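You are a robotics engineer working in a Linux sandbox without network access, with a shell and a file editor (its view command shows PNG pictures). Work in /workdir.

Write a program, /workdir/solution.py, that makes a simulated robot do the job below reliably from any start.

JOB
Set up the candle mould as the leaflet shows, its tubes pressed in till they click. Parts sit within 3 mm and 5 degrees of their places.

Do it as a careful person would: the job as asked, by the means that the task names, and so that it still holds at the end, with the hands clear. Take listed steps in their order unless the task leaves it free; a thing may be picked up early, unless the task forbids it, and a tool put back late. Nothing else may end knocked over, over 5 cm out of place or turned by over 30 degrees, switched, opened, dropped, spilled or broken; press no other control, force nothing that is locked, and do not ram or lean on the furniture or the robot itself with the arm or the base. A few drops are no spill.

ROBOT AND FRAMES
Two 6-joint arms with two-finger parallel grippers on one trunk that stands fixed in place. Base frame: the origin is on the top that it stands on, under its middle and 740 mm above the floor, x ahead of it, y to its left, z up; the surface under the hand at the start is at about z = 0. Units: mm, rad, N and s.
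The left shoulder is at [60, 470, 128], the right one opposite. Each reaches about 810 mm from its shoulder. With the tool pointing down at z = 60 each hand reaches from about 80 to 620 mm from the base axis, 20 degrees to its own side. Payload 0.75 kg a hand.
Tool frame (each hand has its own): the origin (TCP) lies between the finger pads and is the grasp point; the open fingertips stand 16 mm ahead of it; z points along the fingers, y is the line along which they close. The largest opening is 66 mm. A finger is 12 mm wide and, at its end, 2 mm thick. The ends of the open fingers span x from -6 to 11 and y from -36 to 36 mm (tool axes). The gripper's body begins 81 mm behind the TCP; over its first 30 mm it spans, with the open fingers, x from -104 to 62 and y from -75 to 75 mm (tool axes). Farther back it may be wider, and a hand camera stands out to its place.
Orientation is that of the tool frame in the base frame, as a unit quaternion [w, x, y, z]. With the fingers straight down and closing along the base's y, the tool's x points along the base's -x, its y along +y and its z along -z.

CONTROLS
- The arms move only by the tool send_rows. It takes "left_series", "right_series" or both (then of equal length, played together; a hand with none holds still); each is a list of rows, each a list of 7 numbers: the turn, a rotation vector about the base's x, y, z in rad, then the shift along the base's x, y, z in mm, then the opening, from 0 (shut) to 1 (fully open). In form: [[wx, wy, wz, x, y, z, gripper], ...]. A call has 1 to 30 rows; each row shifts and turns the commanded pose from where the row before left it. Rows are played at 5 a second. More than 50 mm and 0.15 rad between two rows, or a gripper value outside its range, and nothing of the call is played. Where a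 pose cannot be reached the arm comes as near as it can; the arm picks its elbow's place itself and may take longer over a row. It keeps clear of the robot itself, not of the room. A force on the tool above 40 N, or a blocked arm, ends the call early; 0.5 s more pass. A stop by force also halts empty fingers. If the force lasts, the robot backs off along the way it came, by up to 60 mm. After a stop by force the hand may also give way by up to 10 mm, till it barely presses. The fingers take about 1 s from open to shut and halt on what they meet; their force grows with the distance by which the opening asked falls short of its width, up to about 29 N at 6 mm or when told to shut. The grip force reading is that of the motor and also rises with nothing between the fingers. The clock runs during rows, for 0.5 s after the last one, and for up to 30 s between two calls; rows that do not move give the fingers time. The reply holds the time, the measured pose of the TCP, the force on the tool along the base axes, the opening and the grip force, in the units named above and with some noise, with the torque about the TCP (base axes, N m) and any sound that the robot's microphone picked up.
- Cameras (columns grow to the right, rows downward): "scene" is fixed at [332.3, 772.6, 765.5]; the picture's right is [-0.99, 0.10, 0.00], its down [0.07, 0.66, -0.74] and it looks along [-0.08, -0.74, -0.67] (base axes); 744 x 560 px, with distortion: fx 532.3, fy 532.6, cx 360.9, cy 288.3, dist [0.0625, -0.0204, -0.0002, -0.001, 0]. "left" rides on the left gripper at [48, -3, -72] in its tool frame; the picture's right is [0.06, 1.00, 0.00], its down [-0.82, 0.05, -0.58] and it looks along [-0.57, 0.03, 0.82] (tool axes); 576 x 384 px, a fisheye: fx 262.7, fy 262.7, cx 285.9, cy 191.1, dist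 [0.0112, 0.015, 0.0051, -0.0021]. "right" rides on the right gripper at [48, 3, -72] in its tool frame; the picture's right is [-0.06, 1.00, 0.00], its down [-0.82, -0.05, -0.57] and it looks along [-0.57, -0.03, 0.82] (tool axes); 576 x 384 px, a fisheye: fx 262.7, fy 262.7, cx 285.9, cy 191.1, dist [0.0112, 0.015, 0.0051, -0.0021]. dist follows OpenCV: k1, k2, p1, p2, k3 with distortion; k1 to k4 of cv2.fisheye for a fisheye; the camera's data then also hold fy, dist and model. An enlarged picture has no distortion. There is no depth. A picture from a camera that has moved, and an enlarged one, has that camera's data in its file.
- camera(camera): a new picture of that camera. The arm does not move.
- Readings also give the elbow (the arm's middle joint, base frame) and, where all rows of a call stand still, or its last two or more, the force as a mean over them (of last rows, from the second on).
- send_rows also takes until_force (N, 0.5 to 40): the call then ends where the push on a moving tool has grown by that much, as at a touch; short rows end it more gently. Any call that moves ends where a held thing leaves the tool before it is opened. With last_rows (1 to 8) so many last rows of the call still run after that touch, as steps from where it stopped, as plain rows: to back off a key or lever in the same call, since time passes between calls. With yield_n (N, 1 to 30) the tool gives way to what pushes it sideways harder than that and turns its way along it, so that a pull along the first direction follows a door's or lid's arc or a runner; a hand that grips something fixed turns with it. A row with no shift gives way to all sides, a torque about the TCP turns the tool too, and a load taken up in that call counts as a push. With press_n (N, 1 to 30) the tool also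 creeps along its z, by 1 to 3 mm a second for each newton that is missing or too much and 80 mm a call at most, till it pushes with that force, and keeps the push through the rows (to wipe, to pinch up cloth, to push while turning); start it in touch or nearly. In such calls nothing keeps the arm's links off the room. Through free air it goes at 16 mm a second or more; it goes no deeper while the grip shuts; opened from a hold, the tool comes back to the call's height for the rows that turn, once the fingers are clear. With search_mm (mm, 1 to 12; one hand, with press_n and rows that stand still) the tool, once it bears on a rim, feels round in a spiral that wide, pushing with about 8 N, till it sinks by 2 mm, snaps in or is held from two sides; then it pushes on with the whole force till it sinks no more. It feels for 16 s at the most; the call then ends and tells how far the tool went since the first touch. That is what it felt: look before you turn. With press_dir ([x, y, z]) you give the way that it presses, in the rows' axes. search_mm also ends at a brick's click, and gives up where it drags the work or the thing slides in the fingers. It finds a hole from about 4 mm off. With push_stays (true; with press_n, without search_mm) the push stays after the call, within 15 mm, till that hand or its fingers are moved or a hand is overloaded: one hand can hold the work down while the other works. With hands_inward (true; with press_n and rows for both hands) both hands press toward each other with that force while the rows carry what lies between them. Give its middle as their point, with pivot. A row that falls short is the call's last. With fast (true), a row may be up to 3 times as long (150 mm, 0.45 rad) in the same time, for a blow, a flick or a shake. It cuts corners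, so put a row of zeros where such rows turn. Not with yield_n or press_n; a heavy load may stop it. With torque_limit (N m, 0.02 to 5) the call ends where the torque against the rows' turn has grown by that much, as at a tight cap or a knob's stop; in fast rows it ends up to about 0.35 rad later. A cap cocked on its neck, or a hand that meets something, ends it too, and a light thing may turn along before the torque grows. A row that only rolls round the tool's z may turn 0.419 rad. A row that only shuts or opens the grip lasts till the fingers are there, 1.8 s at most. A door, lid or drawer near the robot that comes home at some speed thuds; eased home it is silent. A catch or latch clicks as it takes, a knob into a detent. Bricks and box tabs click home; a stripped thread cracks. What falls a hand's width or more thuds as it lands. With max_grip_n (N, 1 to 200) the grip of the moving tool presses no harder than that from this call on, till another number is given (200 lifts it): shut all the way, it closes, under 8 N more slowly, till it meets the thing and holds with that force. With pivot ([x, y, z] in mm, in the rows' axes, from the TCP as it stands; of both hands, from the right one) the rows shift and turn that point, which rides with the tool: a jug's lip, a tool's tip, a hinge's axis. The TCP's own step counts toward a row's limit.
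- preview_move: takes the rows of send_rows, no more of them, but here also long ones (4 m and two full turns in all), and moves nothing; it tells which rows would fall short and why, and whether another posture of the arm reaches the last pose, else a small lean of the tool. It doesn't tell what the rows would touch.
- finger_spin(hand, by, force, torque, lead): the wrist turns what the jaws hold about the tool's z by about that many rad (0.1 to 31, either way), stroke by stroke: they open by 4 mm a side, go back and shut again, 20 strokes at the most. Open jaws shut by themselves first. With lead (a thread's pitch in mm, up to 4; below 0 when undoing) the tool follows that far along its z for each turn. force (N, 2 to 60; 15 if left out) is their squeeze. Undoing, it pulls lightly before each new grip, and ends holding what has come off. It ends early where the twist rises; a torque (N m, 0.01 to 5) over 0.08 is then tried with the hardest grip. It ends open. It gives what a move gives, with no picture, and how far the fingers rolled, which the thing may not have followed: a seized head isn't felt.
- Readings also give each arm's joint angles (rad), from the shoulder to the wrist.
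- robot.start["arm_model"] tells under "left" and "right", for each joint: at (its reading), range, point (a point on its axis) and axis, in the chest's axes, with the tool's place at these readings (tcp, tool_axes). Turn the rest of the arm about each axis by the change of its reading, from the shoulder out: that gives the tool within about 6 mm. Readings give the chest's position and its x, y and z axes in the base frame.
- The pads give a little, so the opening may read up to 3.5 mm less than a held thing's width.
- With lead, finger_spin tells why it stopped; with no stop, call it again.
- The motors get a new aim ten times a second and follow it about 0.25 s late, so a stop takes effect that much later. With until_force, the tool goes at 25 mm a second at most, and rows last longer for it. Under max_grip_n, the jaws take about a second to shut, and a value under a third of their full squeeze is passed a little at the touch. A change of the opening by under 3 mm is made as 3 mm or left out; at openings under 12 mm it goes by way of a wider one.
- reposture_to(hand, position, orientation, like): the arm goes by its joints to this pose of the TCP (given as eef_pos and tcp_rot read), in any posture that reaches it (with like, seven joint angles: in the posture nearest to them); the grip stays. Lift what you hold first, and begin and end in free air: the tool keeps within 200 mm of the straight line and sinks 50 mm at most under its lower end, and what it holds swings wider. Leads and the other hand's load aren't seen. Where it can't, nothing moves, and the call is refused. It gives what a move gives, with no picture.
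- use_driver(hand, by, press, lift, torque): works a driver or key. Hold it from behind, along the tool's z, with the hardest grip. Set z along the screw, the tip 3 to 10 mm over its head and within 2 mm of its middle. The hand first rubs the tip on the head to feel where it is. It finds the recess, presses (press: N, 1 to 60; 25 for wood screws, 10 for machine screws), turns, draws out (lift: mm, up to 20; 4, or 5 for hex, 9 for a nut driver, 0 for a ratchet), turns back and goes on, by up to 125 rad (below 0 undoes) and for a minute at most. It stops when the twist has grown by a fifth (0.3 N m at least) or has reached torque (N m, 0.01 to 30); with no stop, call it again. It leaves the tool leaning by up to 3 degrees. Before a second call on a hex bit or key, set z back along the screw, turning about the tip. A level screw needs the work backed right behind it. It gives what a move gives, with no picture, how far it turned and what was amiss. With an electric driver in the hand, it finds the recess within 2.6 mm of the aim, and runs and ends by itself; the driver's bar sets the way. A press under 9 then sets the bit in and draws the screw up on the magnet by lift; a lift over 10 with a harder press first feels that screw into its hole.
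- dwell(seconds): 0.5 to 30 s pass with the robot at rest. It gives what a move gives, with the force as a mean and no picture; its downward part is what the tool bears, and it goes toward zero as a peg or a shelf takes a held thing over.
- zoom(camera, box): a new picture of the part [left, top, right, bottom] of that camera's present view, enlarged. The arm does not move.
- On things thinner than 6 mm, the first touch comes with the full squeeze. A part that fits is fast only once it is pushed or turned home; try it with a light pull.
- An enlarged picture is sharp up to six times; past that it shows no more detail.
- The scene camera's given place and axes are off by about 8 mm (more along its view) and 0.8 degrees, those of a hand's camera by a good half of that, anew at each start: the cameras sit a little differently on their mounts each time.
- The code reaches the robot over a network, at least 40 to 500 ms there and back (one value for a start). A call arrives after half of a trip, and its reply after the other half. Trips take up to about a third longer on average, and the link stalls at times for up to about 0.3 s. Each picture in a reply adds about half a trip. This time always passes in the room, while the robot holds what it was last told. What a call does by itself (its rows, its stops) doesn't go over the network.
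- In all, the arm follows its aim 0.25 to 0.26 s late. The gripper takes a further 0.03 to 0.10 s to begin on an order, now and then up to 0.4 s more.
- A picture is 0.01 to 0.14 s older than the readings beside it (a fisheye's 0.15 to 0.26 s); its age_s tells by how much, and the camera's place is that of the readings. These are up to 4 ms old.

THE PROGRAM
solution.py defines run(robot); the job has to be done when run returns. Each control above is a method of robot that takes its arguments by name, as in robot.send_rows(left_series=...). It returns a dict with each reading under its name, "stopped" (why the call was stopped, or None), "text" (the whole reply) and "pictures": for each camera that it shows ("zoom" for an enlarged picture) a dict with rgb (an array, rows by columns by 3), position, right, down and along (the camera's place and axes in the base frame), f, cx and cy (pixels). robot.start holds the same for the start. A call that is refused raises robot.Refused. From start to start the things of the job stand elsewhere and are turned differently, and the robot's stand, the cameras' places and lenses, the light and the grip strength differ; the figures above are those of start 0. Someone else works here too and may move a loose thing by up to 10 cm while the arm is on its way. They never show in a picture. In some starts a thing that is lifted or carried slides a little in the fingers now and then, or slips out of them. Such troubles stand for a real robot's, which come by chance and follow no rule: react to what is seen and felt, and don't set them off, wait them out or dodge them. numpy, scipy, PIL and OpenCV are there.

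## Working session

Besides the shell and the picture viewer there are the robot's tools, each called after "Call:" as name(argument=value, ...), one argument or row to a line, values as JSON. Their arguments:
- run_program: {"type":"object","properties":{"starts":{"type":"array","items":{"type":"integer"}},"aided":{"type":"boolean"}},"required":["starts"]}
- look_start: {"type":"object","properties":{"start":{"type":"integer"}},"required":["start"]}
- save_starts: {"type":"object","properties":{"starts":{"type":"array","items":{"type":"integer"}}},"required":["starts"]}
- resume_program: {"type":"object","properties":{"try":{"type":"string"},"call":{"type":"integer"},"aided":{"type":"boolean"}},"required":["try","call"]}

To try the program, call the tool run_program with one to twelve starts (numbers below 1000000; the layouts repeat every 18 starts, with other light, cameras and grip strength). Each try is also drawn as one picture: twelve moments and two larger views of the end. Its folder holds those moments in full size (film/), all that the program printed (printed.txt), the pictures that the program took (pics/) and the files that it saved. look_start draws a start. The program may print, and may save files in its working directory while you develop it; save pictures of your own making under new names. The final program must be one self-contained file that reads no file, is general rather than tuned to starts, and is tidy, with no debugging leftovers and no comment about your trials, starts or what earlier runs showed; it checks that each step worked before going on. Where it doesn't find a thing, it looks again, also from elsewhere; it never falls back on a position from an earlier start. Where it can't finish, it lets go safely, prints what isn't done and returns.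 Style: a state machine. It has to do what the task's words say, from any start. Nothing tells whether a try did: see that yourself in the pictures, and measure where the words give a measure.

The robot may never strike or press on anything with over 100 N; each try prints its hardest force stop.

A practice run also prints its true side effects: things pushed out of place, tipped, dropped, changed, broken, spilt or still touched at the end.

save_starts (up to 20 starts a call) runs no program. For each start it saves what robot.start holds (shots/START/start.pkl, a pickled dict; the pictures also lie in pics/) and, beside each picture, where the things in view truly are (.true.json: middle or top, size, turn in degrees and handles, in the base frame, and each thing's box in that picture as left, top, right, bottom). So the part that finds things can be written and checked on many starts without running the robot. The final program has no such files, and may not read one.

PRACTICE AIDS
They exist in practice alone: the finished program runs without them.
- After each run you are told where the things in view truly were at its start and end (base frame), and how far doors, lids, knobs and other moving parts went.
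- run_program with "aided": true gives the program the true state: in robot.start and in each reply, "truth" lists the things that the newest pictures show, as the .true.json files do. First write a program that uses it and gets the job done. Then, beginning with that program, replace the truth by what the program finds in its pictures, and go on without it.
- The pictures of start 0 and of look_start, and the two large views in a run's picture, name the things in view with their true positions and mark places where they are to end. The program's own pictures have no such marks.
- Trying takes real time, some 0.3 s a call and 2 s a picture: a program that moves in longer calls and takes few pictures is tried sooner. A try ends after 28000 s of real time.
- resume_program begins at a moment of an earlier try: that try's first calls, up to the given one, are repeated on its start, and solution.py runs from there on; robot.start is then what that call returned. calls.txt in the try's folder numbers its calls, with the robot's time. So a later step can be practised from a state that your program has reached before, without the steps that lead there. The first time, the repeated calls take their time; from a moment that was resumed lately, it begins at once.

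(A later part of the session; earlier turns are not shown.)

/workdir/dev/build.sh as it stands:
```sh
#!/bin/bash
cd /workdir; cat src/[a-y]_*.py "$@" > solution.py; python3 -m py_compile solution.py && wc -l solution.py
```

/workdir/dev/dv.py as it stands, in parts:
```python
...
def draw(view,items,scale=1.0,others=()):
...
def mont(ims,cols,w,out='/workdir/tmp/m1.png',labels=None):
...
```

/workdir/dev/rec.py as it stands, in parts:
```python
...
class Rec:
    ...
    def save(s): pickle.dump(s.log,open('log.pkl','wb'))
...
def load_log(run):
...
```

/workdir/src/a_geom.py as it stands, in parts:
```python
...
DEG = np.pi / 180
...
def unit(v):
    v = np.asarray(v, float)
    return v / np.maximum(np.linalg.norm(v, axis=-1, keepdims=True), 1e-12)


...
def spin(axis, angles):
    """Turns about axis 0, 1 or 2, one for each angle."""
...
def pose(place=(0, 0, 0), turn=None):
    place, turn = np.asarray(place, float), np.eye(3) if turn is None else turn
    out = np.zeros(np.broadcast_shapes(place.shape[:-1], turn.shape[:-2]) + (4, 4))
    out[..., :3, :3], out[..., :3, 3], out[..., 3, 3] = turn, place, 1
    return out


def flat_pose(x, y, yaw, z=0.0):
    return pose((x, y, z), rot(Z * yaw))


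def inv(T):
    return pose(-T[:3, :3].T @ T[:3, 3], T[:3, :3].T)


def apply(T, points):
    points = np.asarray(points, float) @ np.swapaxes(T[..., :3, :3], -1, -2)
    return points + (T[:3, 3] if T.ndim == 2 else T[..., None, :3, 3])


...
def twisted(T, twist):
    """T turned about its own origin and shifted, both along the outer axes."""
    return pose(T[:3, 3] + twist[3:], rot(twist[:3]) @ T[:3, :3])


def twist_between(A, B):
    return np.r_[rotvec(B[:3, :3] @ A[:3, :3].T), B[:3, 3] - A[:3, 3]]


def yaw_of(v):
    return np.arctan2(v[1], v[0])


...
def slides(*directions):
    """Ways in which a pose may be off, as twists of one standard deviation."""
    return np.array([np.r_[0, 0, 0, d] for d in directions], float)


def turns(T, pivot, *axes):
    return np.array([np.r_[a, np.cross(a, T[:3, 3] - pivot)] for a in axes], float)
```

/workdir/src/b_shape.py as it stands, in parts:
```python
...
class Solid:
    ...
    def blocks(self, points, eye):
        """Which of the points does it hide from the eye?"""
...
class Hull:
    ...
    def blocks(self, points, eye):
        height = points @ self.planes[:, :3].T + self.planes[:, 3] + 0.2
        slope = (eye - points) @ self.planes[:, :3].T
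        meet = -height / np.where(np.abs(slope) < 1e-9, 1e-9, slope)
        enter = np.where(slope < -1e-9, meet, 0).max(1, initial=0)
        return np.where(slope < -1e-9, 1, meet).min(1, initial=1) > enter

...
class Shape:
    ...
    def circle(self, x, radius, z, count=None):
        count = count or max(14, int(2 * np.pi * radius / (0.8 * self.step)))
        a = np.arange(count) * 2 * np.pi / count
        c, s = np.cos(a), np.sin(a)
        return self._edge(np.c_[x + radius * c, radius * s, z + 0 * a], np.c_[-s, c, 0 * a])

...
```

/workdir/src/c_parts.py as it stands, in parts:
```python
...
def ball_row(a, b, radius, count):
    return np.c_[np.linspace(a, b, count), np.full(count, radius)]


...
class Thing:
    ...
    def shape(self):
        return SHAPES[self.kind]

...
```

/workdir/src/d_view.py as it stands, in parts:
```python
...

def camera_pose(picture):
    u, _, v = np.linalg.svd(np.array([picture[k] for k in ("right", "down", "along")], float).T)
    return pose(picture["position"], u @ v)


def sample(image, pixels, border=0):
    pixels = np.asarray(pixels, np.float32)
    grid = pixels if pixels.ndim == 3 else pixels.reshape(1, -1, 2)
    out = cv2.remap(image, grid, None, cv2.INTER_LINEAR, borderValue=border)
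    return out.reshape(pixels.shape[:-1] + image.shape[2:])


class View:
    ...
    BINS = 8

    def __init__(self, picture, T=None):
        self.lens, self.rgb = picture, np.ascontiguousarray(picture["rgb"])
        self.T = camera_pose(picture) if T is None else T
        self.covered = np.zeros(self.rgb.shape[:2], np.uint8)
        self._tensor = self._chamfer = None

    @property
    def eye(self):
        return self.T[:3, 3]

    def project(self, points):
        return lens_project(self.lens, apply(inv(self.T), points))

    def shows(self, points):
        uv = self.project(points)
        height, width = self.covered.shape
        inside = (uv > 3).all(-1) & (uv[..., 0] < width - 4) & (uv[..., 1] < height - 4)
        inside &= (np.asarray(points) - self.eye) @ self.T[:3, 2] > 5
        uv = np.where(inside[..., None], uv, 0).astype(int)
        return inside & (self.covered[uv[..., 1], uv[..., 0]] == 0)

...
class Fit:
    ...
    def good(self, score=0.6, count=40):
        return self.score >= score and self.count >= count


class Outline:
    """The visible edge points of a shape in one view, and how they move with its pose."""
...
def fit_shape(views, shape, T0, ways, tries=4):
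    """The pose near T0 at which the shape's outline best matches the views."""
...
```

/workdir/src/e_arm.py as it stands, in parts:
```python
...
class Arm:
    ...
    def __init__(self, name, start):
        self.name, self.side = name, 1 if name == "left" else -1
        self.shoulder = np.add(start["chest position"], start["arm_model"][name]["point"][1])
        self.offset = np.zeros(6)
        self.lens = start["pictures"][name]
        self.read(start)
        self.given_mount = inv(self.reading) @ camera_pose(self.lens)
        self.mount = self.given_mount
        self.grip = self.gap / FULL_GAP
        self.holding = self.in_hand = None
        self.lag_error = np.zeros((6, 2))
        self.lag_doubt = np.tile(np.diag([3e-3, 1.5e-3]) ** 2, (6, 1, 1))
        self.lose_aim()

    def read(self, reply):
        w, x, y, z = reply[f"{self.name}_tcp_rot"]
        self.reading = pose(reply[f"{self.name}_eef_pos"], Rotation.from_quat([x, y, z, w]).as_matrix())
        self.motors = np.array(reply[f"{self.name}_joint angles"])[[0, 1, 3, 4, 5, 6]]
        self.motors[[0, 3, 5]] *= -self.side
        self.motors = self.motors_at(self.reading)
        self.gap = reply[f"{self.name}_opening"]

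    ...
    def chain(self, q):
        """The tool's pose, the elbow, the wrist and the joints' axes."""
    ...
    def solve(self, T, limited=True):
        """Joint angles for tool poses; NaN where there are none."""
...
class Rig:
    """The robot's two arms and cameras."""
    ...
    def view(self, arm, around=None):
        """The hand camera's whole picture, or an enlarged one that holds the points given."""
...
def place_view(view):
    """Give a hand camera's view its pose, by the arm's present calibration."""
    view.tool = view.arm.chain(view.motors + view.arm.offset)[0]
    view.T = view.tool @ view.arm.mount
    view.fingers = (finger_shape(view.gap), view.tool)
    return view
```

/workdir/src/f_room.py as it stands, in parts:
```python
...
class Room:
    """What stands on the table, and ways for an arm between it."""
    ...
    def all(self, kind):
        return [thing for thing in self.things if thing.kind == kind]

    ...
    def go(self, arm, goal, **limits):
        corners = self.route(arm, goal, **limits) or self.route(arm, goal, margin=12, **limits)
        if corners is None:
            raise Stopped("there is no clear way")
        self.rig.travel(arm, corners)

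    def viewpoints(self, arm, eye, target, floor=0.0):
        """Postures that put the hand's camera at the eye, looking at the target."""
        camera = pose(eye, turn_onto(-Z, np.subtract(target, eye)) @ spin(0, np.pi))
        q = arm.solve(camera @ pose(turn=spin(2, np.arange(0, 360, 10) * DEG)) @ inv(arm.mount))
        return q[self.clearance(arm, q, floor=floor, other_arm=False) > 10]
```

View /workdir/tmp/m1.png

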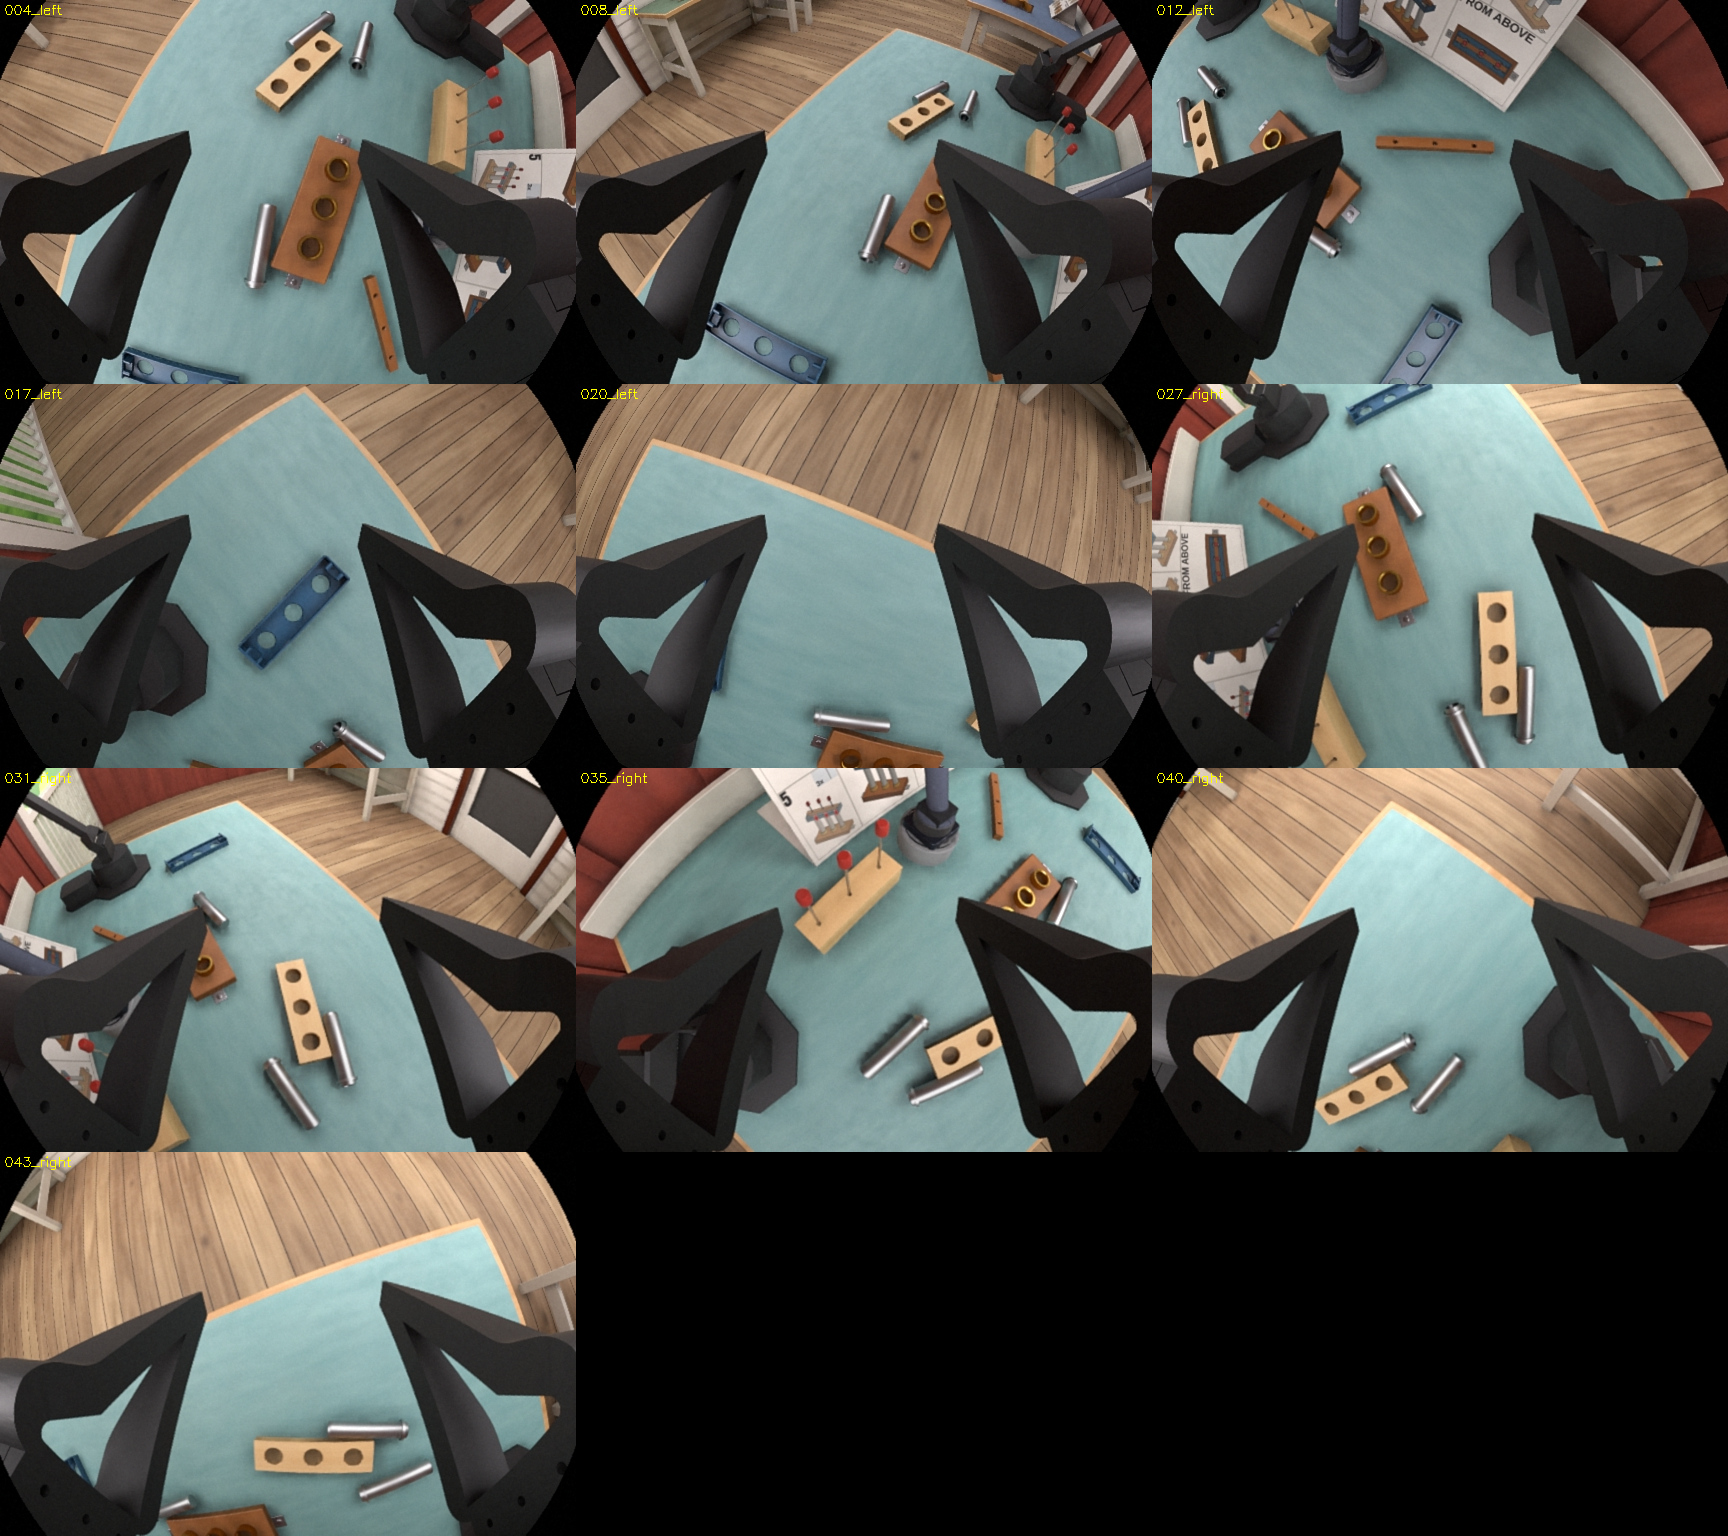

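```bash
cd /workdir; cat >> dev/dv.py <<'E'
from rec import *
import cam0
def log_views(run):
    "rig and hand views of a logged run"
    L=load_log(run)
    class F: start=L[0][2]
    rig=Rig(F); out=[]
    for i,(n,k,r) in enumerate(L):
        if 'left_eef_pos' in r:
            for a in rig.arms: a.read(r)
        if n in('camera','zoom') and k['camera']!='scene':
            class G:
                camera=zoom=staticmethod(lambda **k: r)
            rig.robot=G; a=rig.arms[k['camera']=='right']
            v=rig.view(a,None if n=='camera' else np.zeros((2,3))); v.i=i; v.kind=n; out.append(v)
    return rig,out
E
cat > tmp/c1.py <<'E'
exec(open('/workdir/dev/dv.py').read())
rig,V=log_views(18)
mont([v.rgb[:,:,::-1] for v in V if v.kind=='zoom'],5,300)
v=V[0]; im=cv2.GaussianBlur(v.rgb.astype(np.float32),(0,0),1)
tab=np.median(im[100:140,220:280].reshape(-1,3),0); print(tab)
for nm,(u,w) in dict(base=(305,190),bar=(380,310),tube=(263,240),tube2=(266,240),tube3=(260,240),block=(290,78),pinblock=(440,120),red=(495,102),pan=(160,370),leaf=(530,190),shadow=(275,245),floor=(60,80),fing=(150,200),brass=(313,207)).items():
    c=im[w,u]; l=np.log((c+8)/(tab+8)); print(nm,c,l[0]-l[1],l[2]-l[1],l[1])
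E
python3 tmp/c1.py
```

```text
[142.48 172.8  172.85]
base [150.33  95.22  61.71] 0.6114025 -0.39277697 -0.5605265
bar [152.06  92.33  49.17] 0.65064347 -0.56265837 -0.5889047
tube [126.21 114.34 113.41] 0.2761853 -0.0078936815 -0.39058316
tube2 [90.19 71.57 67.23] 0.39378652 -0.0563581 -0.8206886
tube3 [228.45 224.53 226.87] 0.20025557 0.009717256 0.25165474
block [231.71 190.8  147.07] 0.37066036 -0.24871282 0.09491891
pinblock [163.98 134.77  92.7 ] 0.3697229 -0.34931982 -0.23616551
red [139.21  48.93  43.29] 1.1336013 -0.104537725 -1.1555651
pan [121.8  139.2  161.44] 0.057763115 0.14044423 -0.20558095
leaf [157.67 155.82 158.08] 0.19475478 0.013415523 -0.09861859
shadow [47.01 52.5  49.88] 0.08840954 -0.04460001 -1.0946922
floor [177.63 146.03 114.68] 0.37016416 -0.22783753 -0.16024151
fing [25.33 23.03 23.27] 0.2551577 0.007268071 -1.7623987
brass [102.5   63.48  25.39] 0.61906815 -0.76138234 -0.92789996
```

View /workdir/tmp/m1.png

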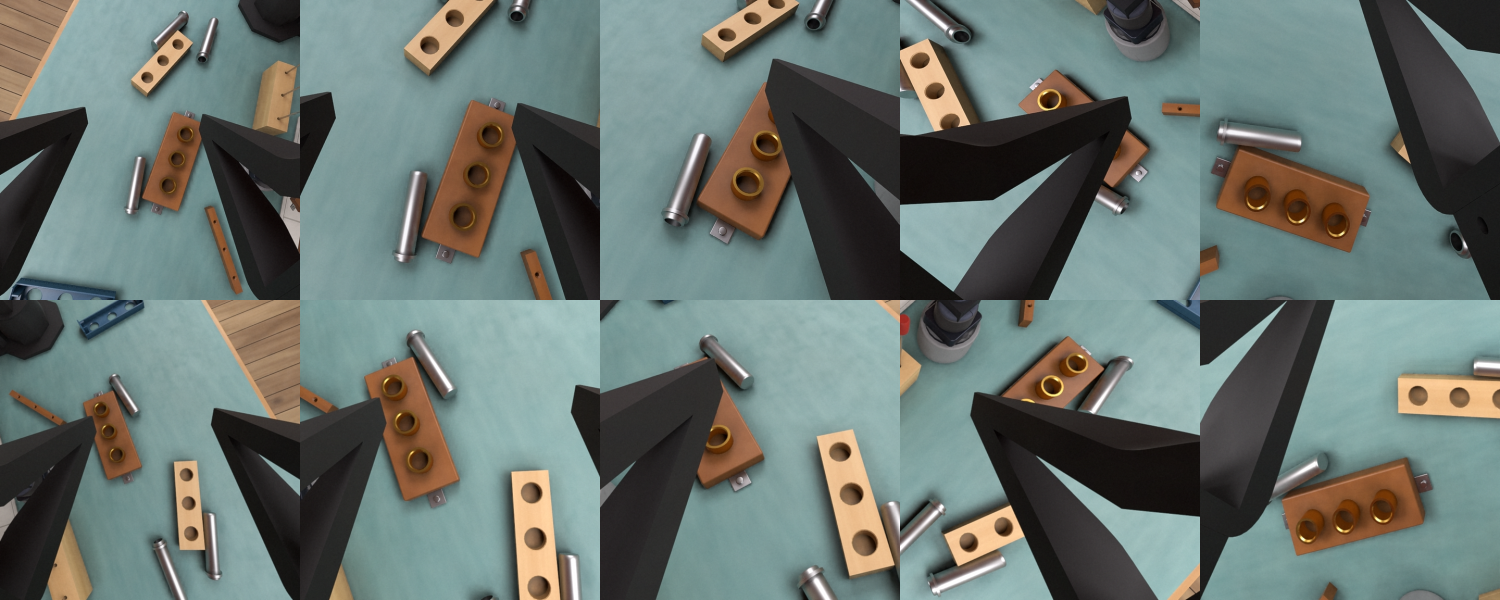

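```bash
cd /workdir; cat > src/g_find.py <<'E'


# ------------------------------------------------------------------ finding things by their colours

# Logarithms of red / green, blue / green and green, less those of the table: middle and spread.
COLOURS = {"table": ((0, 0, -0.1), (0.06, 0.05, 0.5)),
           "grey": ((0.24, 0, -0.2), (0.08, 0.05, 0.6)),
           "brown": ((0.65, -0.48, -0.6), (0.14, 0.2, 0.5)),
           "pale": ((0.38, -0.28, 0), (0.07, 0.08, 0.3)),
           "blue": ((-0.1, 0.3, -0.6), (0.2, 0.14, 0.5)),
           "red": ((1.1, -0.05, -1), (0.3, 0.12, 0.5)),
           "black": ((0.2, 0, -1.8), (0.15, 0.1, 0.3))}
TABLE_TOP = np.array([(x, y, 0.0) for x in range(-100, 481, 12) for y in range(-520, 521, 12)])

# Upright things as patches: colour, weight, height, middle across, length and width.
PATTERNS = {
    "base": (("brown", 1, 18, 0, 204, 80),),
    "tube": (("grey", 2.2, 14, 0, 118, 22), ("grey", -1.2, 14, 0, 146, 50)),
    "pan": (("blue", 1, 14, 0, 188, 52),),
    "bar": (("brown", 2.2, 14, 0, 178, 14), ("brown", -1.2, 14, 0, 202, 38)),
    "tube block": (("pale", 1.6, 18, 0, 178, 48), ("pale", -0.6, 18, 0, 210, 80)),
    "pin block": (("pale", 1.2, 45, 0, 168, 48), ("pale", -0.6, 45, 0, 200, 80),
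                  ("pale", 0.4, 14, 0, 168, 48)),
    "leaflet": (("grey", 0.3, 18, -87, 410, 12), ("grey", 0.3, 100, -45, 410, 12),
                ("grey", 0.3, 230, 21, 410, 12), ("table", 0.3, 0, -115, 420, 20))}


def cover(view):
    """Mark what the robot itself hides in a hand camera's view."""
    centres, radii = view.other_arm
    mast = ball_row((0, 0, 30), (-170, 0, 600), 30, 24)
    balls = np.vstack([np.c_[centres, radii], mast])
    balls = balls[(balls[:, :3] - view.eye) @ view.T[:3, 2] > 20]
    sizes = view.lens["f"] * balls[:, 3] / ((balls[:, :3] - view.eye) @ view.T[:3, 2])
    for (u, v), size in zip(view.project(balls[:, :3]), sizes):
        if size < 400 and abs(u) + abs(v) < 4000:
            cv2.circle(view.covered, (int(u), int(v)), int(size), 1, -1)


def in_sight(view, points):
    """Which of the points lie in the picture, clear of the fingers?"""
    if view.free is None:
        v, u = np.mgrid[0:view.rgb.shape[0]:4, 0:view.rgb.shape[1]:4] + 1.5
        rays = lens_rays(view.lens, np.c_[u.ravel(), v.ravel()])
        eye = inv(view.tool) @ view.T
        hidden = view.fingers[0].blocks(apply(eye, 300 * rays), eye[:3, 3]) | (rays[:, 2] < 0.45)
        hidden = cv2.dilate(hidden.reshape(u.shape).astype(np.uint8), np.ones((3, 3), np.uint8))
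        view.free = 1 - np.maximum(cv2.resize(hidden, view.rgb.shape[1::-1]), view.covered)
    ahead = (points - view.eye) @ view.T[:3, 2] > 10
    return ahead & (sample(view.free, view.project(points)) > 0)


def colour_logs(view):
    logs = np.log(cv2.GaussianBlur(view.rgb.astype(np.float32), (0, 0), 0.8) + 8)
    return logs @ np.array([[1, 0, 0], [-1, -1, 1], [0, 1, 0]], np.float32)


def colour_shares(view):
    """For every pixel, how likely each of the colours is."""
    if view.colours is None:
        logs = colour_logs(view)
        table = sample(logs, view.project(TABLE_TOP[in_sight(view, TABLE_TOP)]))
        logs = logs - np.median(table[table[:, 0] <= np.percentile(table[:, 0], 60)], 0)
        odds = np.dstack([np.exp(-0.5 * (((logs - middle) / spread) ** 2).sum(2)) / np.prod(spread) ** 0.5
                          for middle, spread in COLOURS.values()]).astype(np.float32)
        view.colours = odds / (odds.sum(2, keepdims=True) + 0.02)
    return view.colours


class Chart:
    """The colours of several views, laid onto level planes over the table."""
    CELL = 3.0

    def __init__(self, views, middle=(270, 0), reach=(630, 630)):
        self.views, self.middle, self.planes = views, np.array(middle[:2], float), {}
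        self.reach = np.array(reach, float)
        axes = [np.arange(-r, r + 1, self.CELL) for r in self.reach]
        self.cells = self.middle + np.stack(np.meshgrid(*axes), -1)

    def plane(self, z):
        if z not in self.planes:
            points = np.dstack([self.cells, np.full(self.cells.shape[:2], z)])
            total, weights = 0, 1e-4
            for view in self.views:
                steep = np.maximum(unit(view.eye - points)[..., 2:], 0) ** 4
                weight = (steep * in_sight(view, points)[..., None]).astype(np.float32)
                pixels = view.project(points)
                shares = np.dstack([sample(c, pixels) for c in np.moveaxis(colour_shares(view), 2, 0)])
                total, weights = total + weight * shares, weights + weight
            self.planes[z] = dict(zip(COLOURS, np.moveaxis(total / weights, 2, 0)))
        return self.planes[z]

    def peaks(self, score, count, least, apart):
        """The best cells of a score, as (score, row, column)."""
        score, found = score.copy(), []
        while len(found) < count and score.max() > least:
            i, j = np.unravel_index(score.argmax(), score.shape)
            found.append((score[i, j], i, j))
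            cv2.circle(score, (int(j), int(i)), int(apart / self.CELL), 0, -1)
        return found

    def matches(self, kind, count, least=0.3):
        """The likeliest places of a pattern, as (score, x, y, yaw)."""
        size = self.cells.shape[1::-1]
        side = int(np.hypot(*size)) | 1
        best, yaws = np.zeros(size[::-1], np.float32), np.zeros(size[::-1])
        for degrees in range(0, 360 if kind == "leaflet" else 180, 6):
            level = cv2.getRotationMatrix2D(((size[0] - 1) / 2, (size[1] - 1) / 2), degrees, 1)
            level[:, 2] += (side - np.array(size)) / 2
            score = 0
            for colour, weight, z, across, *patch in PATTERNS[kind]:
                turned = cv2.warpAffine(self.plane(z)[colour], level - [[0, 0, 0], [0, 0, across / self.CELL]],
                                        (side, side))
                score = score + weight * cv2.blur(turned, tuple(int(p / self.CELL) | 1 for p in patch))
            score = cv2.warpAffine(score, level, size, flags=cv2.INTER_LINEAR | cv2.WARP_INVERSE_MAP)
            best, yaws = np.maximum(best, score), np.where(score > best, degrees * DEG, yaws)
        return [(s, *self.cells[i, j], yaws[i, j]) for s, i, j in self.peaks(best, count, least, 24)]

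    def posts(self, colour, heights, radius, count, least=0.3):
        """The likeliest places of a round upright thing, as (score, x, y)."""
        inner, outer = (int(k * radius / self.CELL) | 1 for k in (1.6, 4))
        layers = [self.plane(z)[colour] for z in heights]
        score = np.min([1.2 * cv2.blur(a, (inner, inner)) - 0.8 * cv2.blur(a, (outer, outer))
                        for a in layers], 0)
        return [(s, *self.cells[i, j]) for s, i, j in self.peaks(score, count, least, 30)]
E
python3 - <<'E'
s=open('/workdir/src/d_view.py').read()
s=s.replace('''def camera_pose(picture):''','''def lens_rays(lens, pixels):
    """Unit vectors, in a hand camera's axes, toward what the pixels show."""
    flat = (pixels - (lens["cx"], lens["cy"])) / lens["f"]
    if lens.get("model") != "fisheye":
        return unit(np.c_[flat, np.ones(len(flat))])
    t = np.linspace(0, 1.5, 60)
    t = np.interp(np.linalg.norm(flat, axis=1), t * np.polyval(np.r_[lens["dist"][::-1], 1], t * t), t)
    return np.c_[unit(flat) * np.sin(t)[:, None], np.cos(t)]


def camera_pose(picture):''')
s=s.replace("        self._tensor = self._chamfer = None\n","        self._tensor = self._chamfer = self.free = self.colours = None\n")
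s=s.replace('''    grid = pixels if pixels.ndim == 3 else pixels.reshape(1, -1, 2)
    out = cv2.remap''','''    if not pixels.size:
        return np.zeros(pixels.shape[:-1] + image.shape[2:], image.dtype)
    grid = pixels if pixels.ndim == 3 else pixels.reshape(1, -1, 2)
    out = cv2.remap''')
open('/workdir/src/d_view.py','w').write(s)
E
cat > src/h_calib.py <<'E'


# ------------------------------------------------------------------ calibration

def camera_ways(view, T, angle, shift):
    """The ways in which a thing seems off because the camera's pose is."""
    return np.vstack([turns(T, view.eye, *np.eye(3) * angle * DEG), slides(*np.eye(3) * shift)])


def fit_fingers(arm, view):
    """Learn where the camera sits from the fingers in its picture."""
    view.T = view.tool @ arm.given_mount
    fit = fit_shape([(view, ())], view.fingers[0], view.tool, camera_ways(view, view.tool, 0.5, 5))
    if fit.good():
        arm.mount = arm.finger_mount = inv(fit.T) @ view.T
    place_view(view)
    return fit


class Calibration:
    """The joints' offsets, the cameras' mounts and the base's pose that best explain all sightings."""
    OFFSETS = np.array([1.0, 0.6, 1.0, 2.5, 2.5, 2.5]) * DEG

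    def __init__(self, arms, base):
        self.arms, self.base, self.sightings = arms, base, []

    def count(self, arm):
        return sum(sighting[0] is arm for sighting in self.sightings)

    def add(self, view, fit):
        slack = camera_ways(view, fit.T, 0.2, 0.6)
        whiten = np.linalg.inv(np.linalg.cholesky(2 * fit.cov + slack.T @ slack))
        self.sightings.append((view.arm, view.motors, view.T, fit.T, whiten))
        start = np.r_[np.zeros(24), self.base.T[:2, 3], yaw_of(self.base.T[:, 0])]
        x = least_squares(self.misses, start, loss="soft_l1", f_scale=2.5, x_scale=1.0, max_nfev=12).x
        for arm, (offset, mount) in self.unpack(x).items():
            arm.offset, arm.mount = offset, mount
        self.base.T = flat_pose(*x[24:])

    def unpack(self, x):
        found = {}
        for arm, own in zip(self.arms, x[:24].reshape(2, 12)):
            mount = arm.finger_mount if arm.finger_mount is not None else arm.given_mount
            tip = pose((0, 0, 10))
            play = np.r_[np.full(3, 0.45 * DEG), (0.4, 0.4, 0.8) if arm.finger_mount is not None else (5, 5, 5)]
            found[arm] = own[:6] * self.OFFSETS, twisted(tip, own[6:] * play) @ inv(tip) @ mount
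        return found

    def misses(self, x):
        found, base = self.unpack(x), flat_pose(*x[24:])
        out = [x[:24]]
        for arm, motors, camera, seen, whiten in self.sightings:
            offset, mount = found[arm]
            now = arm.chain(motors + offset)[0] @ mount
            out.append(whiten @ twist_between(seen, camera @ inv(now) @ base))
        return np.concatenate(out)
E
sed -i 's/        self.mount = self.given_mount$/        self.mount, self.finger_mount = self.given_mount, None/' src/e_arm.py
cat > tmp/c2.py <<'E'
exec(open('/workdir/dev/dv.py').read())
rig,V=log_views(18)
for v in V: cover(v)
F=[v for v in V if v.kind=='camera']; Zs=[v for v in V if v.kind=='zoom']
ims=[]
for v in (Zs[0],Zs[5]):
    f=fit_fingers(v.arm,v); print(f.score,f.count,twist_between(v.arm.given_mount,v.arm.mount)*np.r_[[57.3]*3,1,1,1])
for v in V: place_view(v)
t=time.time(); m=Chart(F[:1]).matches('base',2); print(m,time.time()-t)
base=Thing('base',flat_pose(*m[0][1:])); cal=Calibration(rig.arms,base)
for v in Zs[1:5]+Zs[6:]:
    place_view(v); n=cal.count(v.arm)
    t=time.time(); f=fit_shape([(v,[v.fingers])],base.shape,base.T,camera_ways(v,base.T,2.5,10) if n==0 else camera_ways(v,base.T,1.5,5),6); t1=time.time()-t
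    ims.append(draw(v,[(base.shape,f.T)],others=[v.fingers]))
    if f.good(0.6,100): cal.add(v,f)
    print(v.arm.name,round(f.score,2),f.count,v.arm.offset/DEG,base.T[:2,3],round(t1,2),round(time.time()-t,2))
for v in V: place_view(v)
t=time.time(); c=Chart(F)
for k in PATTERNS: print(k,np.array(c.matches(k,4))*[1,1,1,57.3],time.time()-t)
print(np.array(c.posts('red',(138,145),7.8,4)),np.array(c.posts('grey',(18,45,100),13,3)))
pal=np.array([(60,60,0),(255,255,255),(0,100,200),(120,220,240),(255,60,0),(0,0,255),(0,0,0)],np.float32)
for z in (14,145): ims.append((np.dstack(list(c.plane(z).values()))@pal).astype(np.uint8).transpose(1,0,2)[::-1,::-1].copy())
ims+=[(colour_shares(v)@pal*(0.4+0.6*v.free[...,None])).astype(np.uint8) for v in (F[0],F[7])]
mont(ims,4,400)
E
python3 tmp/c2.py
```

```text
1.0 108 [-0.16  0.32 -0.03 -3.41  4.29 -2.09]
1.0 108 [ 0.07 -0.07  0.25 -3.89 -1.94  1.83]
[(np.float32(0.9646948), np.float64(192.0), np.float64(42.0), np.float64(1.5707963267948966)), (np.float32(0.8638662), np.float64(189.0), np.float64(18.0), np.float64(1.5707963267948966))] 0.27124619483947754
left 0.89 666 [ 0.    0.17  0.29  0.29  0.05 -0.13] [191.99  42.03] 0.51 0.61
left 0.93 446 [-0.    0.28  0.13  1.32  1.36 -1.89] [187.17  51.91] 0.34 0.53
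left 0.94 260 [-0.    0.19  0.2   1.65  1.22 -2.39] [188.77  51.78] 0.3 0.41
left 0.95 679 [ 0.12  0.19  0.45  1.99  1.42 -2.14] [188.74  51.8 ] 0.25 0.41
right 0.86 675 [ 0.13  0.16  0.2   0.28 -0.84  0.85] [188.75  51.77] 0.34 0.62
right 0.87 249 [ 1.17  0.5  -0.19 -0.82 -1.39  1.9 ] [188.63  52.24] 0.32 0.53
right 0.92 396 [ 1.4   0.43 -0.11 -1.07 -1.72  2.12] [188.07  51.97] 0.31 0.58
right 0.94 692 [ 1.33  0.46 -0.38 -1.16 -1.3   2.17] [188.05  51.57] 0.28 0.56
base [[  0.95 189.    54.    90.01]
 [  0.86 186.    30.    90.01]
 [  0.84 186.    78.    90.01]
 [  0.76 189.     6.    90.01]] 1.7303907871246338
tube [[   1.6   213.   -270.     90.01]
 [   1.43 -351.   -573.     90.01]
 [   1.42  315.   -252.     66.  ]
 [   1.42  252.    138.    102.01]] 2.2281241416931152
pan [[  0.73 297.   393.    12.  ]
 [  0.64 273.   390.    12.  ]
 [  0.63 321.   399.    12.  ]
 [  0.57 249.   384.    12.  ]] 2.328986883163452
bar [[  1.51  24.   195.   126.01]
 [  1.34 153.    69.    90.01]
 [  1.32 156.    36.    90.01]
 [  1.31   9.   216.   126.01]] 2.4747087955474854
tube block [[   1.13  414.   -606.      0.  ]
 [   1.13  441.   -606.      0.  ]
 [   1.12  387.   -606.      0.  ]
 [   1.12  468.   -606.      0.  ]] 2.634547472000122
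pin block [[   1.1     6.   -177.     96.01]
 [   1.09  519.   -606.      0.  ]
 [   1.08  546.   -606.      0.  ]
 [   1.08  573.   -606.      0.  ]] 3.351065158843994
leaflet [[   0.74 -189.     33.     96.01]
 [   0.74 -186.      9.     96.01]
 [   0.72 -189.     60.     96.01]
 [   0.71 -183.    -15.     96.01]] 5.589476585388184
[[   0.9    12.   -237.  ]
 [   0.86    6.   -177.  ]
 [   0.83    0.   -117.  ]
 [   0.65 -216.    606.  ]] [[   0.65 -114.    234.  ]
 [   0.59 -144.    231.  ]
 [   0.59 -177.    231.  ]]
```

View /workdir/tmp/m1.png

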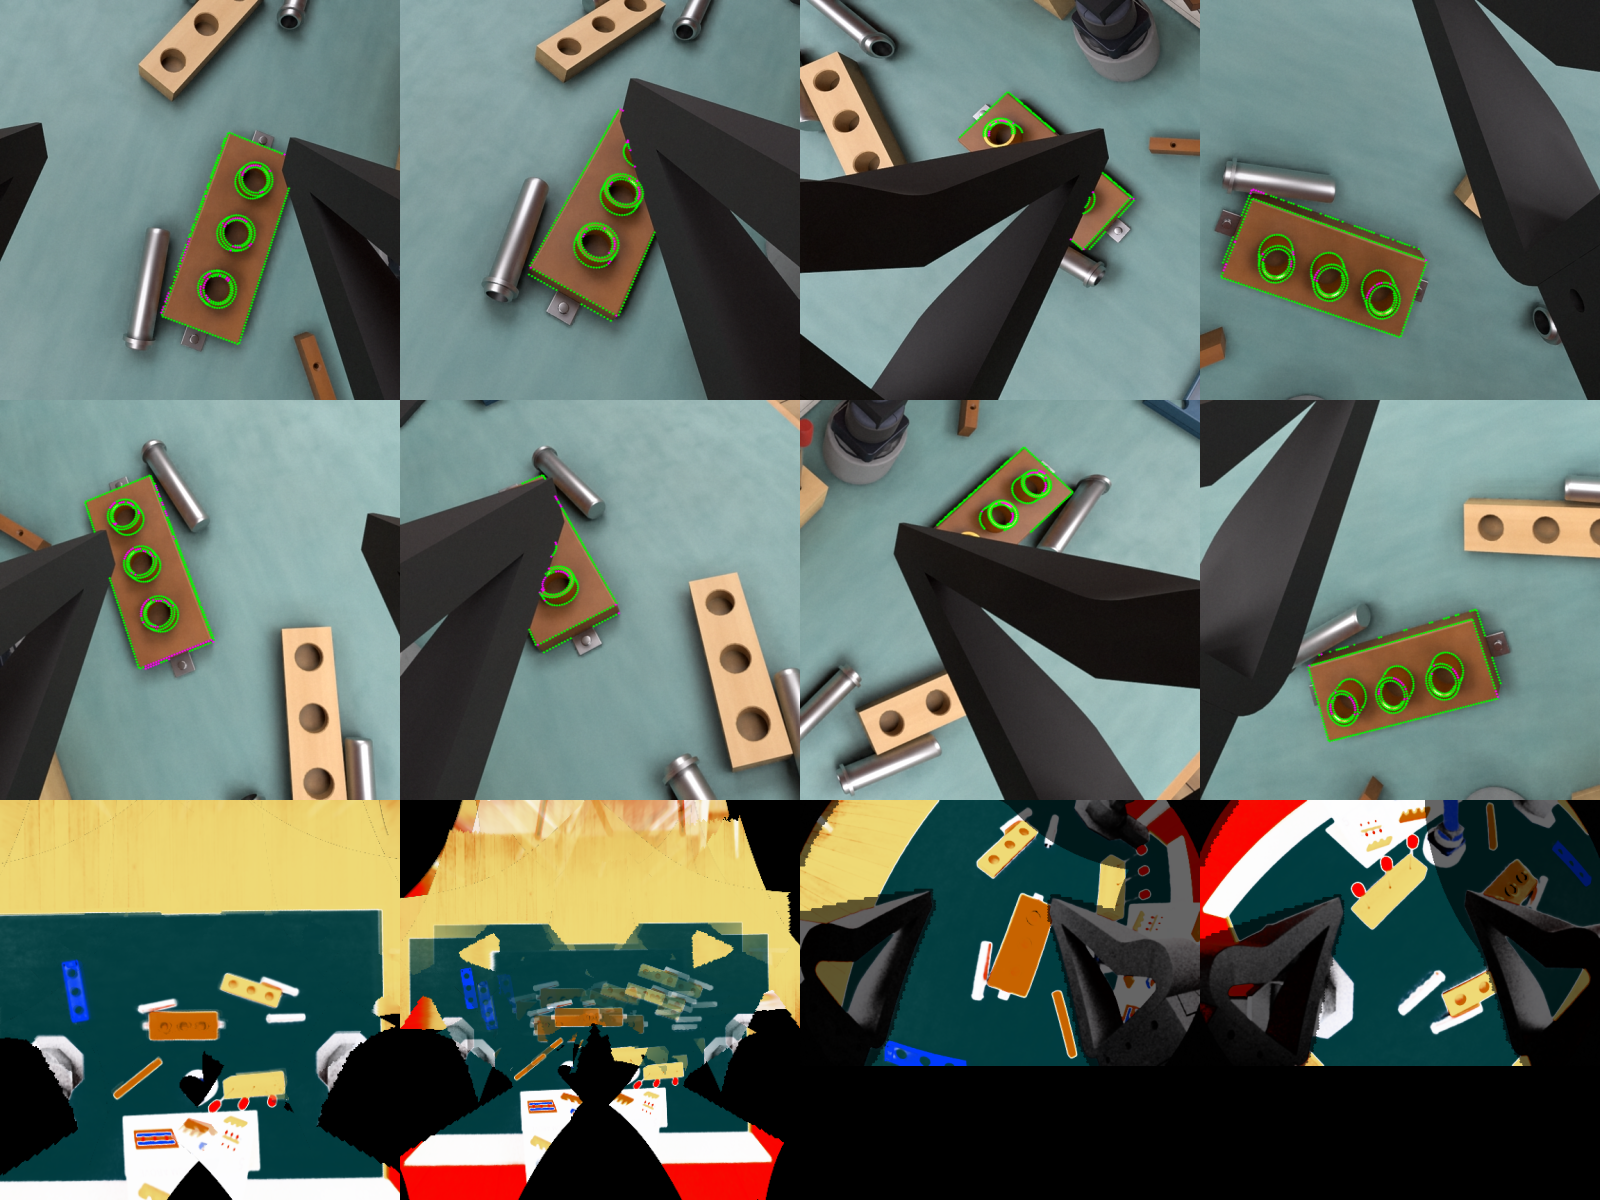

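```bash
cd /workdir; python3 - <<'E'
s=open('src/g_find.py').read()
a=s.index('def cover(view)'); b=s.index('def colour_logs')
s=s[:a]+'''def in_sight(view, points):
    """Which of the points lie in a hand camera's picture, where the robot doesn't hide them?"""
    if view.free is None:
        v, u = np.mgrid[0:view.rgb.shape[0]:4, 0:view.rgb.shape[1]:4] + 1.5
        rays = lens_rays(view.lens, np.c_[u.ravel(), v.ravel()])
        eye = inv(view.tool) @ view.T
        hidden = view.fingers[0].blocks(apply(eye, 300 * rays), eye[:3, 3]) | (rays[:, 2] < 0.45)
        balls = np.vstack([np.column_stack(view.other_arm), ball_row((0, 0, 40), (-170, 0, 600), 27, 30)])
        centres = apply(inv(view.T), balls[:, :3])
        graze = np.sqrt(np.maximum((centres ** 2).sum(1) - balls[:, 3] ** 2, 0))
        hidden |= (rays @ centres.T > graze).any(1)
        hidden = cv2.dilate(hidden.reshape(u.shape).astype(np.uint8), np.ones((3, 3), np.uint8))
        view.free = 1 - cv2.resize(hidden, view.rgb.shape[1::-1])
    ahead = (points - view.eye) @ view.T[:3, 2] > 10
    return ahead & (sample(view.free, view.project(points)) > 0)


'''+s[b:]
open('src/g_find.py','w').write(s)
s=open('src/d_view.py').read()
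s=s.replace("        self.covered = np.zeros(self.rgb.shape[:2], np.uint8)\n","")
a=s.index('        height, width = self.covered.shape'); b=s.index('    @property\n    def tensor')
s=s[:a]+'''        inside = ((uv > 3) & (uv < np.array(self.rgb.shape[1::-1]) - 4)).all(-1)
        return inside & ((np.asarray(points) - self.eye) @ self.T[:3, 2] > 5)

'''+s[b:]
open('src/d_view.py','w').write(s)
E
cat > dev/x1.py <<'E'


SURVEY = (((270, 110, 400), None, -75), ((210, 300, 420), None, -60), ((130, 260, 400), (80, 220), -140),
          ((150, 250, 390), None, None),
          ((330, 450, 400), (320, 440), 50), ((440, 240, 400), (470, 200), 15), ((400, 170, 400), None, 0))
def run(robot):
    import sys; sys.path.insert(0,'/workdir/dev'); from rec import Rec
    np.set_printoptions(precision=2,suppress=True,linewidth=160)
    R=Rec(robot); rig=Rig(R); room=Room(rig); log=open('out.txt','w'); base=cal=None
    try:
        def park(arm):
            q=arm.solve(pose((330,arm.side*450,330),spin(1,np.pi-0.5))); room.go(arm,q,floor=265)
        park(rig.arms[1])
        for arm in rig.arms:
            m=np.array([1,arm.side,1])
            for k,(eye,tg,up) in enumerate(SURVEY):
                tg=np.r_[tg,0]*m if tg else base.T[:3,3] if base else np.array([230,0,0])
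                q=room.viewpoints(arm,eye*m,tg,floor=265)
                if not len(q): print('none',k,file=log); continue
                C=arm.chain(q)[0]@arm.mount
                q=q[np.argmin(np.abs(q[:,5])) if up is None else np.argmax(-C[:,:3,1]@(np.array([np.cos(up*DEG),np.sin(up*DEG),0])*m))]
                room.go(arm,q,floor=265)
                v=rig.view(arm)
                if k==0: 
                    f=fit_fingers(arm,rig.view(arm,apply(arm.tool,[(x,y,z) for x in (-18,18) for y in (-48,48) for z in (16,-22)]))); place_view(v)
                    print('fingers',f.score,file=log)
                if base is None:
                    base=Thing('base',flat_pose(*Chart([v]).matches('base',1)[0][1:])); cal=Calibration(rig.arms,base)
                o=Outline(v,base.shape,base.T,[v.fingers])
                if len(o.points)>350:
                    z=rig.view(arm,np.vstack([o.points+(a,b,0) for a in (-25,25) for b in (-25,25)]))
                    f=fit_shape([(z,[z.fingers])],base.shape,base.T,camera_ways(z,base.T,2.5,10) if cal.count(arm)==0 else camera_ways(z,base.T,1.5,5),6)
                    d=twist_between(base.T,f.T)
                    if f.good(0.6,100): cal.add(z,f)
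                    print(arm.name,k,q,round(f.score,2),f.count,d[:3]/DEG,d[3:],arm.offset/DEG,base.T[:2,3],file=log)
            park(arm)
    finally: R.save()
E
dev/build.sh dev/x1.py
```

```text
1132 solution.py
```

Call:
run_program(
  starts=[20],
)

```text
start 20: the program ran to its end; ended at 115 s after 45 calls; force stops 0; side effects: none; picture: runs/009_start20/film.png
truly, at the start (base frame, mm): pouring pan middle [193.0, -308.0, 13.0], turned 135.0 degrees; wick bar middle [438.0, -159.0, 9.0], turned -161.0 degrees; wick pin middle [536.0, 260.0, 79.0], turned -99.0 degrees; wick pin middle [526.0, 201.0, 79.0], turned -99.0 degrees; wick pin middle [517.0, 142.0, 79.0], turned -99.0 degrees; mould tube middle [418.0, 178.0, 14.0], turned -110.0 degrees; mould tube middle [281.0, 491.0, 14.0], turned 47.0 degrees; mould tube middle [381.0, 284.0, 14.0], turned 167.0 degrees; tube block middle [280.0, 320.0, 11.0], turned -90.0 degrees; pin block middle [525.0, 202.0, 25.0], turned -99.0 degrees; leaflet middle [700.0, 18.0, 133.0], turned -93.0 degrees
truly, at the end (base frame, mm): pouring pan middle [193.0, -308.0, 13.0], turned 135.0 degrees; wick bar middle [438.0, -159.0, 9.0], turned -161.0 degrees; wick pin middle [536.0, 260.0, 79.0], turned -99.0 degrees; wick pin middle [526.0, 201.0, 79.0], turned -99.0 degrees; wick pin middle [517.0, 142.0, 79.0], turned -99.0 degrees; mould tube middle [418.0, 178.0, 14.0], turned -110.0 degrees; mould tube middle [281.0, 491.0, 14.0], turned 47.0 degrees; mould tube middle [381.0, 284.0, 14.0], turned 167.0 degrees; tube block middle [280.0, 320.0, 11.0], turned -90.0 degrees; pin block middle [525.0, 202.0, 25.0], turned -99.0 degrees
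```

```bash
cd /workdir; cat runs/*_start20/out.txt
```

```text
fingers 0.990909090909091
left 0 [-0.93 -0.21  1.72 -0.45  0.89 -2.7 ] 0.92 640 [-2.97  1.77  1.4 ] [-3.85  3.65 12.53] [-0.03  0.03  0.06  0.11  0.06  0.09] [306.    27.01]
left 1 [-0.5  -0.89  2.26 -0.83  0.84 -2.31] 0.71 639 [-2.08 -0.08  0.26] [ 7.96  6.49 17.07] [-2.49  1.72 -0.67  2.83  0.33 -0.23] [303.69  32.43]
left 3 [-1.25 -0.19  1.48  0.15  1.89  0.03] 0.97 683 [-0.86  0.05 -0.92] [-3.52 -5.14 -0.55] [-0.62  0.51  0.75  1.62  0.89  0.74] [303.66  32.64]
left 5 [-0.77  0.06  1.34  0.53  1.36  2.03] 0.93 630 [-0.74  1.16 -0.84] [-9.54 14.08 -4.63] [-1.95  1.32 -0.88  2.91  1.73 -0.25] [300.92  39.79]
left 6 [-0.83  0.06  1.26  0.08  1.37  2.29] 0.93 635 [-0.54  0.12  0.13] [-0.06 -0.18 -3.36] [ 0.04  0.95 -0.64  2.92  1.85 -0.29] [314.41  50.64]
fingers 1.0
right 0 [ 0.89 -0.21  1.8   0.64  0.71  2.26] 0.96 696 [ 2.28  6.09 -4.  ] [-24.92   8.04   9.5 ] [ 0.88  0.53  0.12 -2.06 -0.62 -5.51] [313.91  50.52]
right 1 [ 0.91 -0.92  2.28  0.05  0.52 -2.87] 0.95 676 [-0.89 -0.2  -0.44] [-1.17 -5.97 -6.37] [ 0.42  0.21  0.09 -2.63 -0.13 -3.56] [313.74  50.45]
right 3 [ 1.15 -0.25  1.52  0.01  1.77  0.04] 0.97 630 [-0.11  1.08 -0.07] [-5.77 -5.33 -6.6 ] [ 1.74 -0.12  0.33 -3.77 -0.81 -3.2 ] [309.98  48.77]
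right 5 [ 0.77  0.07  1.32 -0.54  1.37 -2.04] 0.94 525 [ 0.13 -0.33  0.15] [-2.04  0.25 -2.66] [ 0.68  0.13  0.05 -2.32 -0.31 -3.92] [309.91  48.7 ]
right 6 [ 0.81  0.01  1.34 -0.01  1.17 -2.24] 0.97 625 [0.57 0.92 0.16] [-2.87 -0.04 -0.53] [ 1.24  0.19 -0.04 -3.2  -0.53 -3.95] [309.83  48.57]
```

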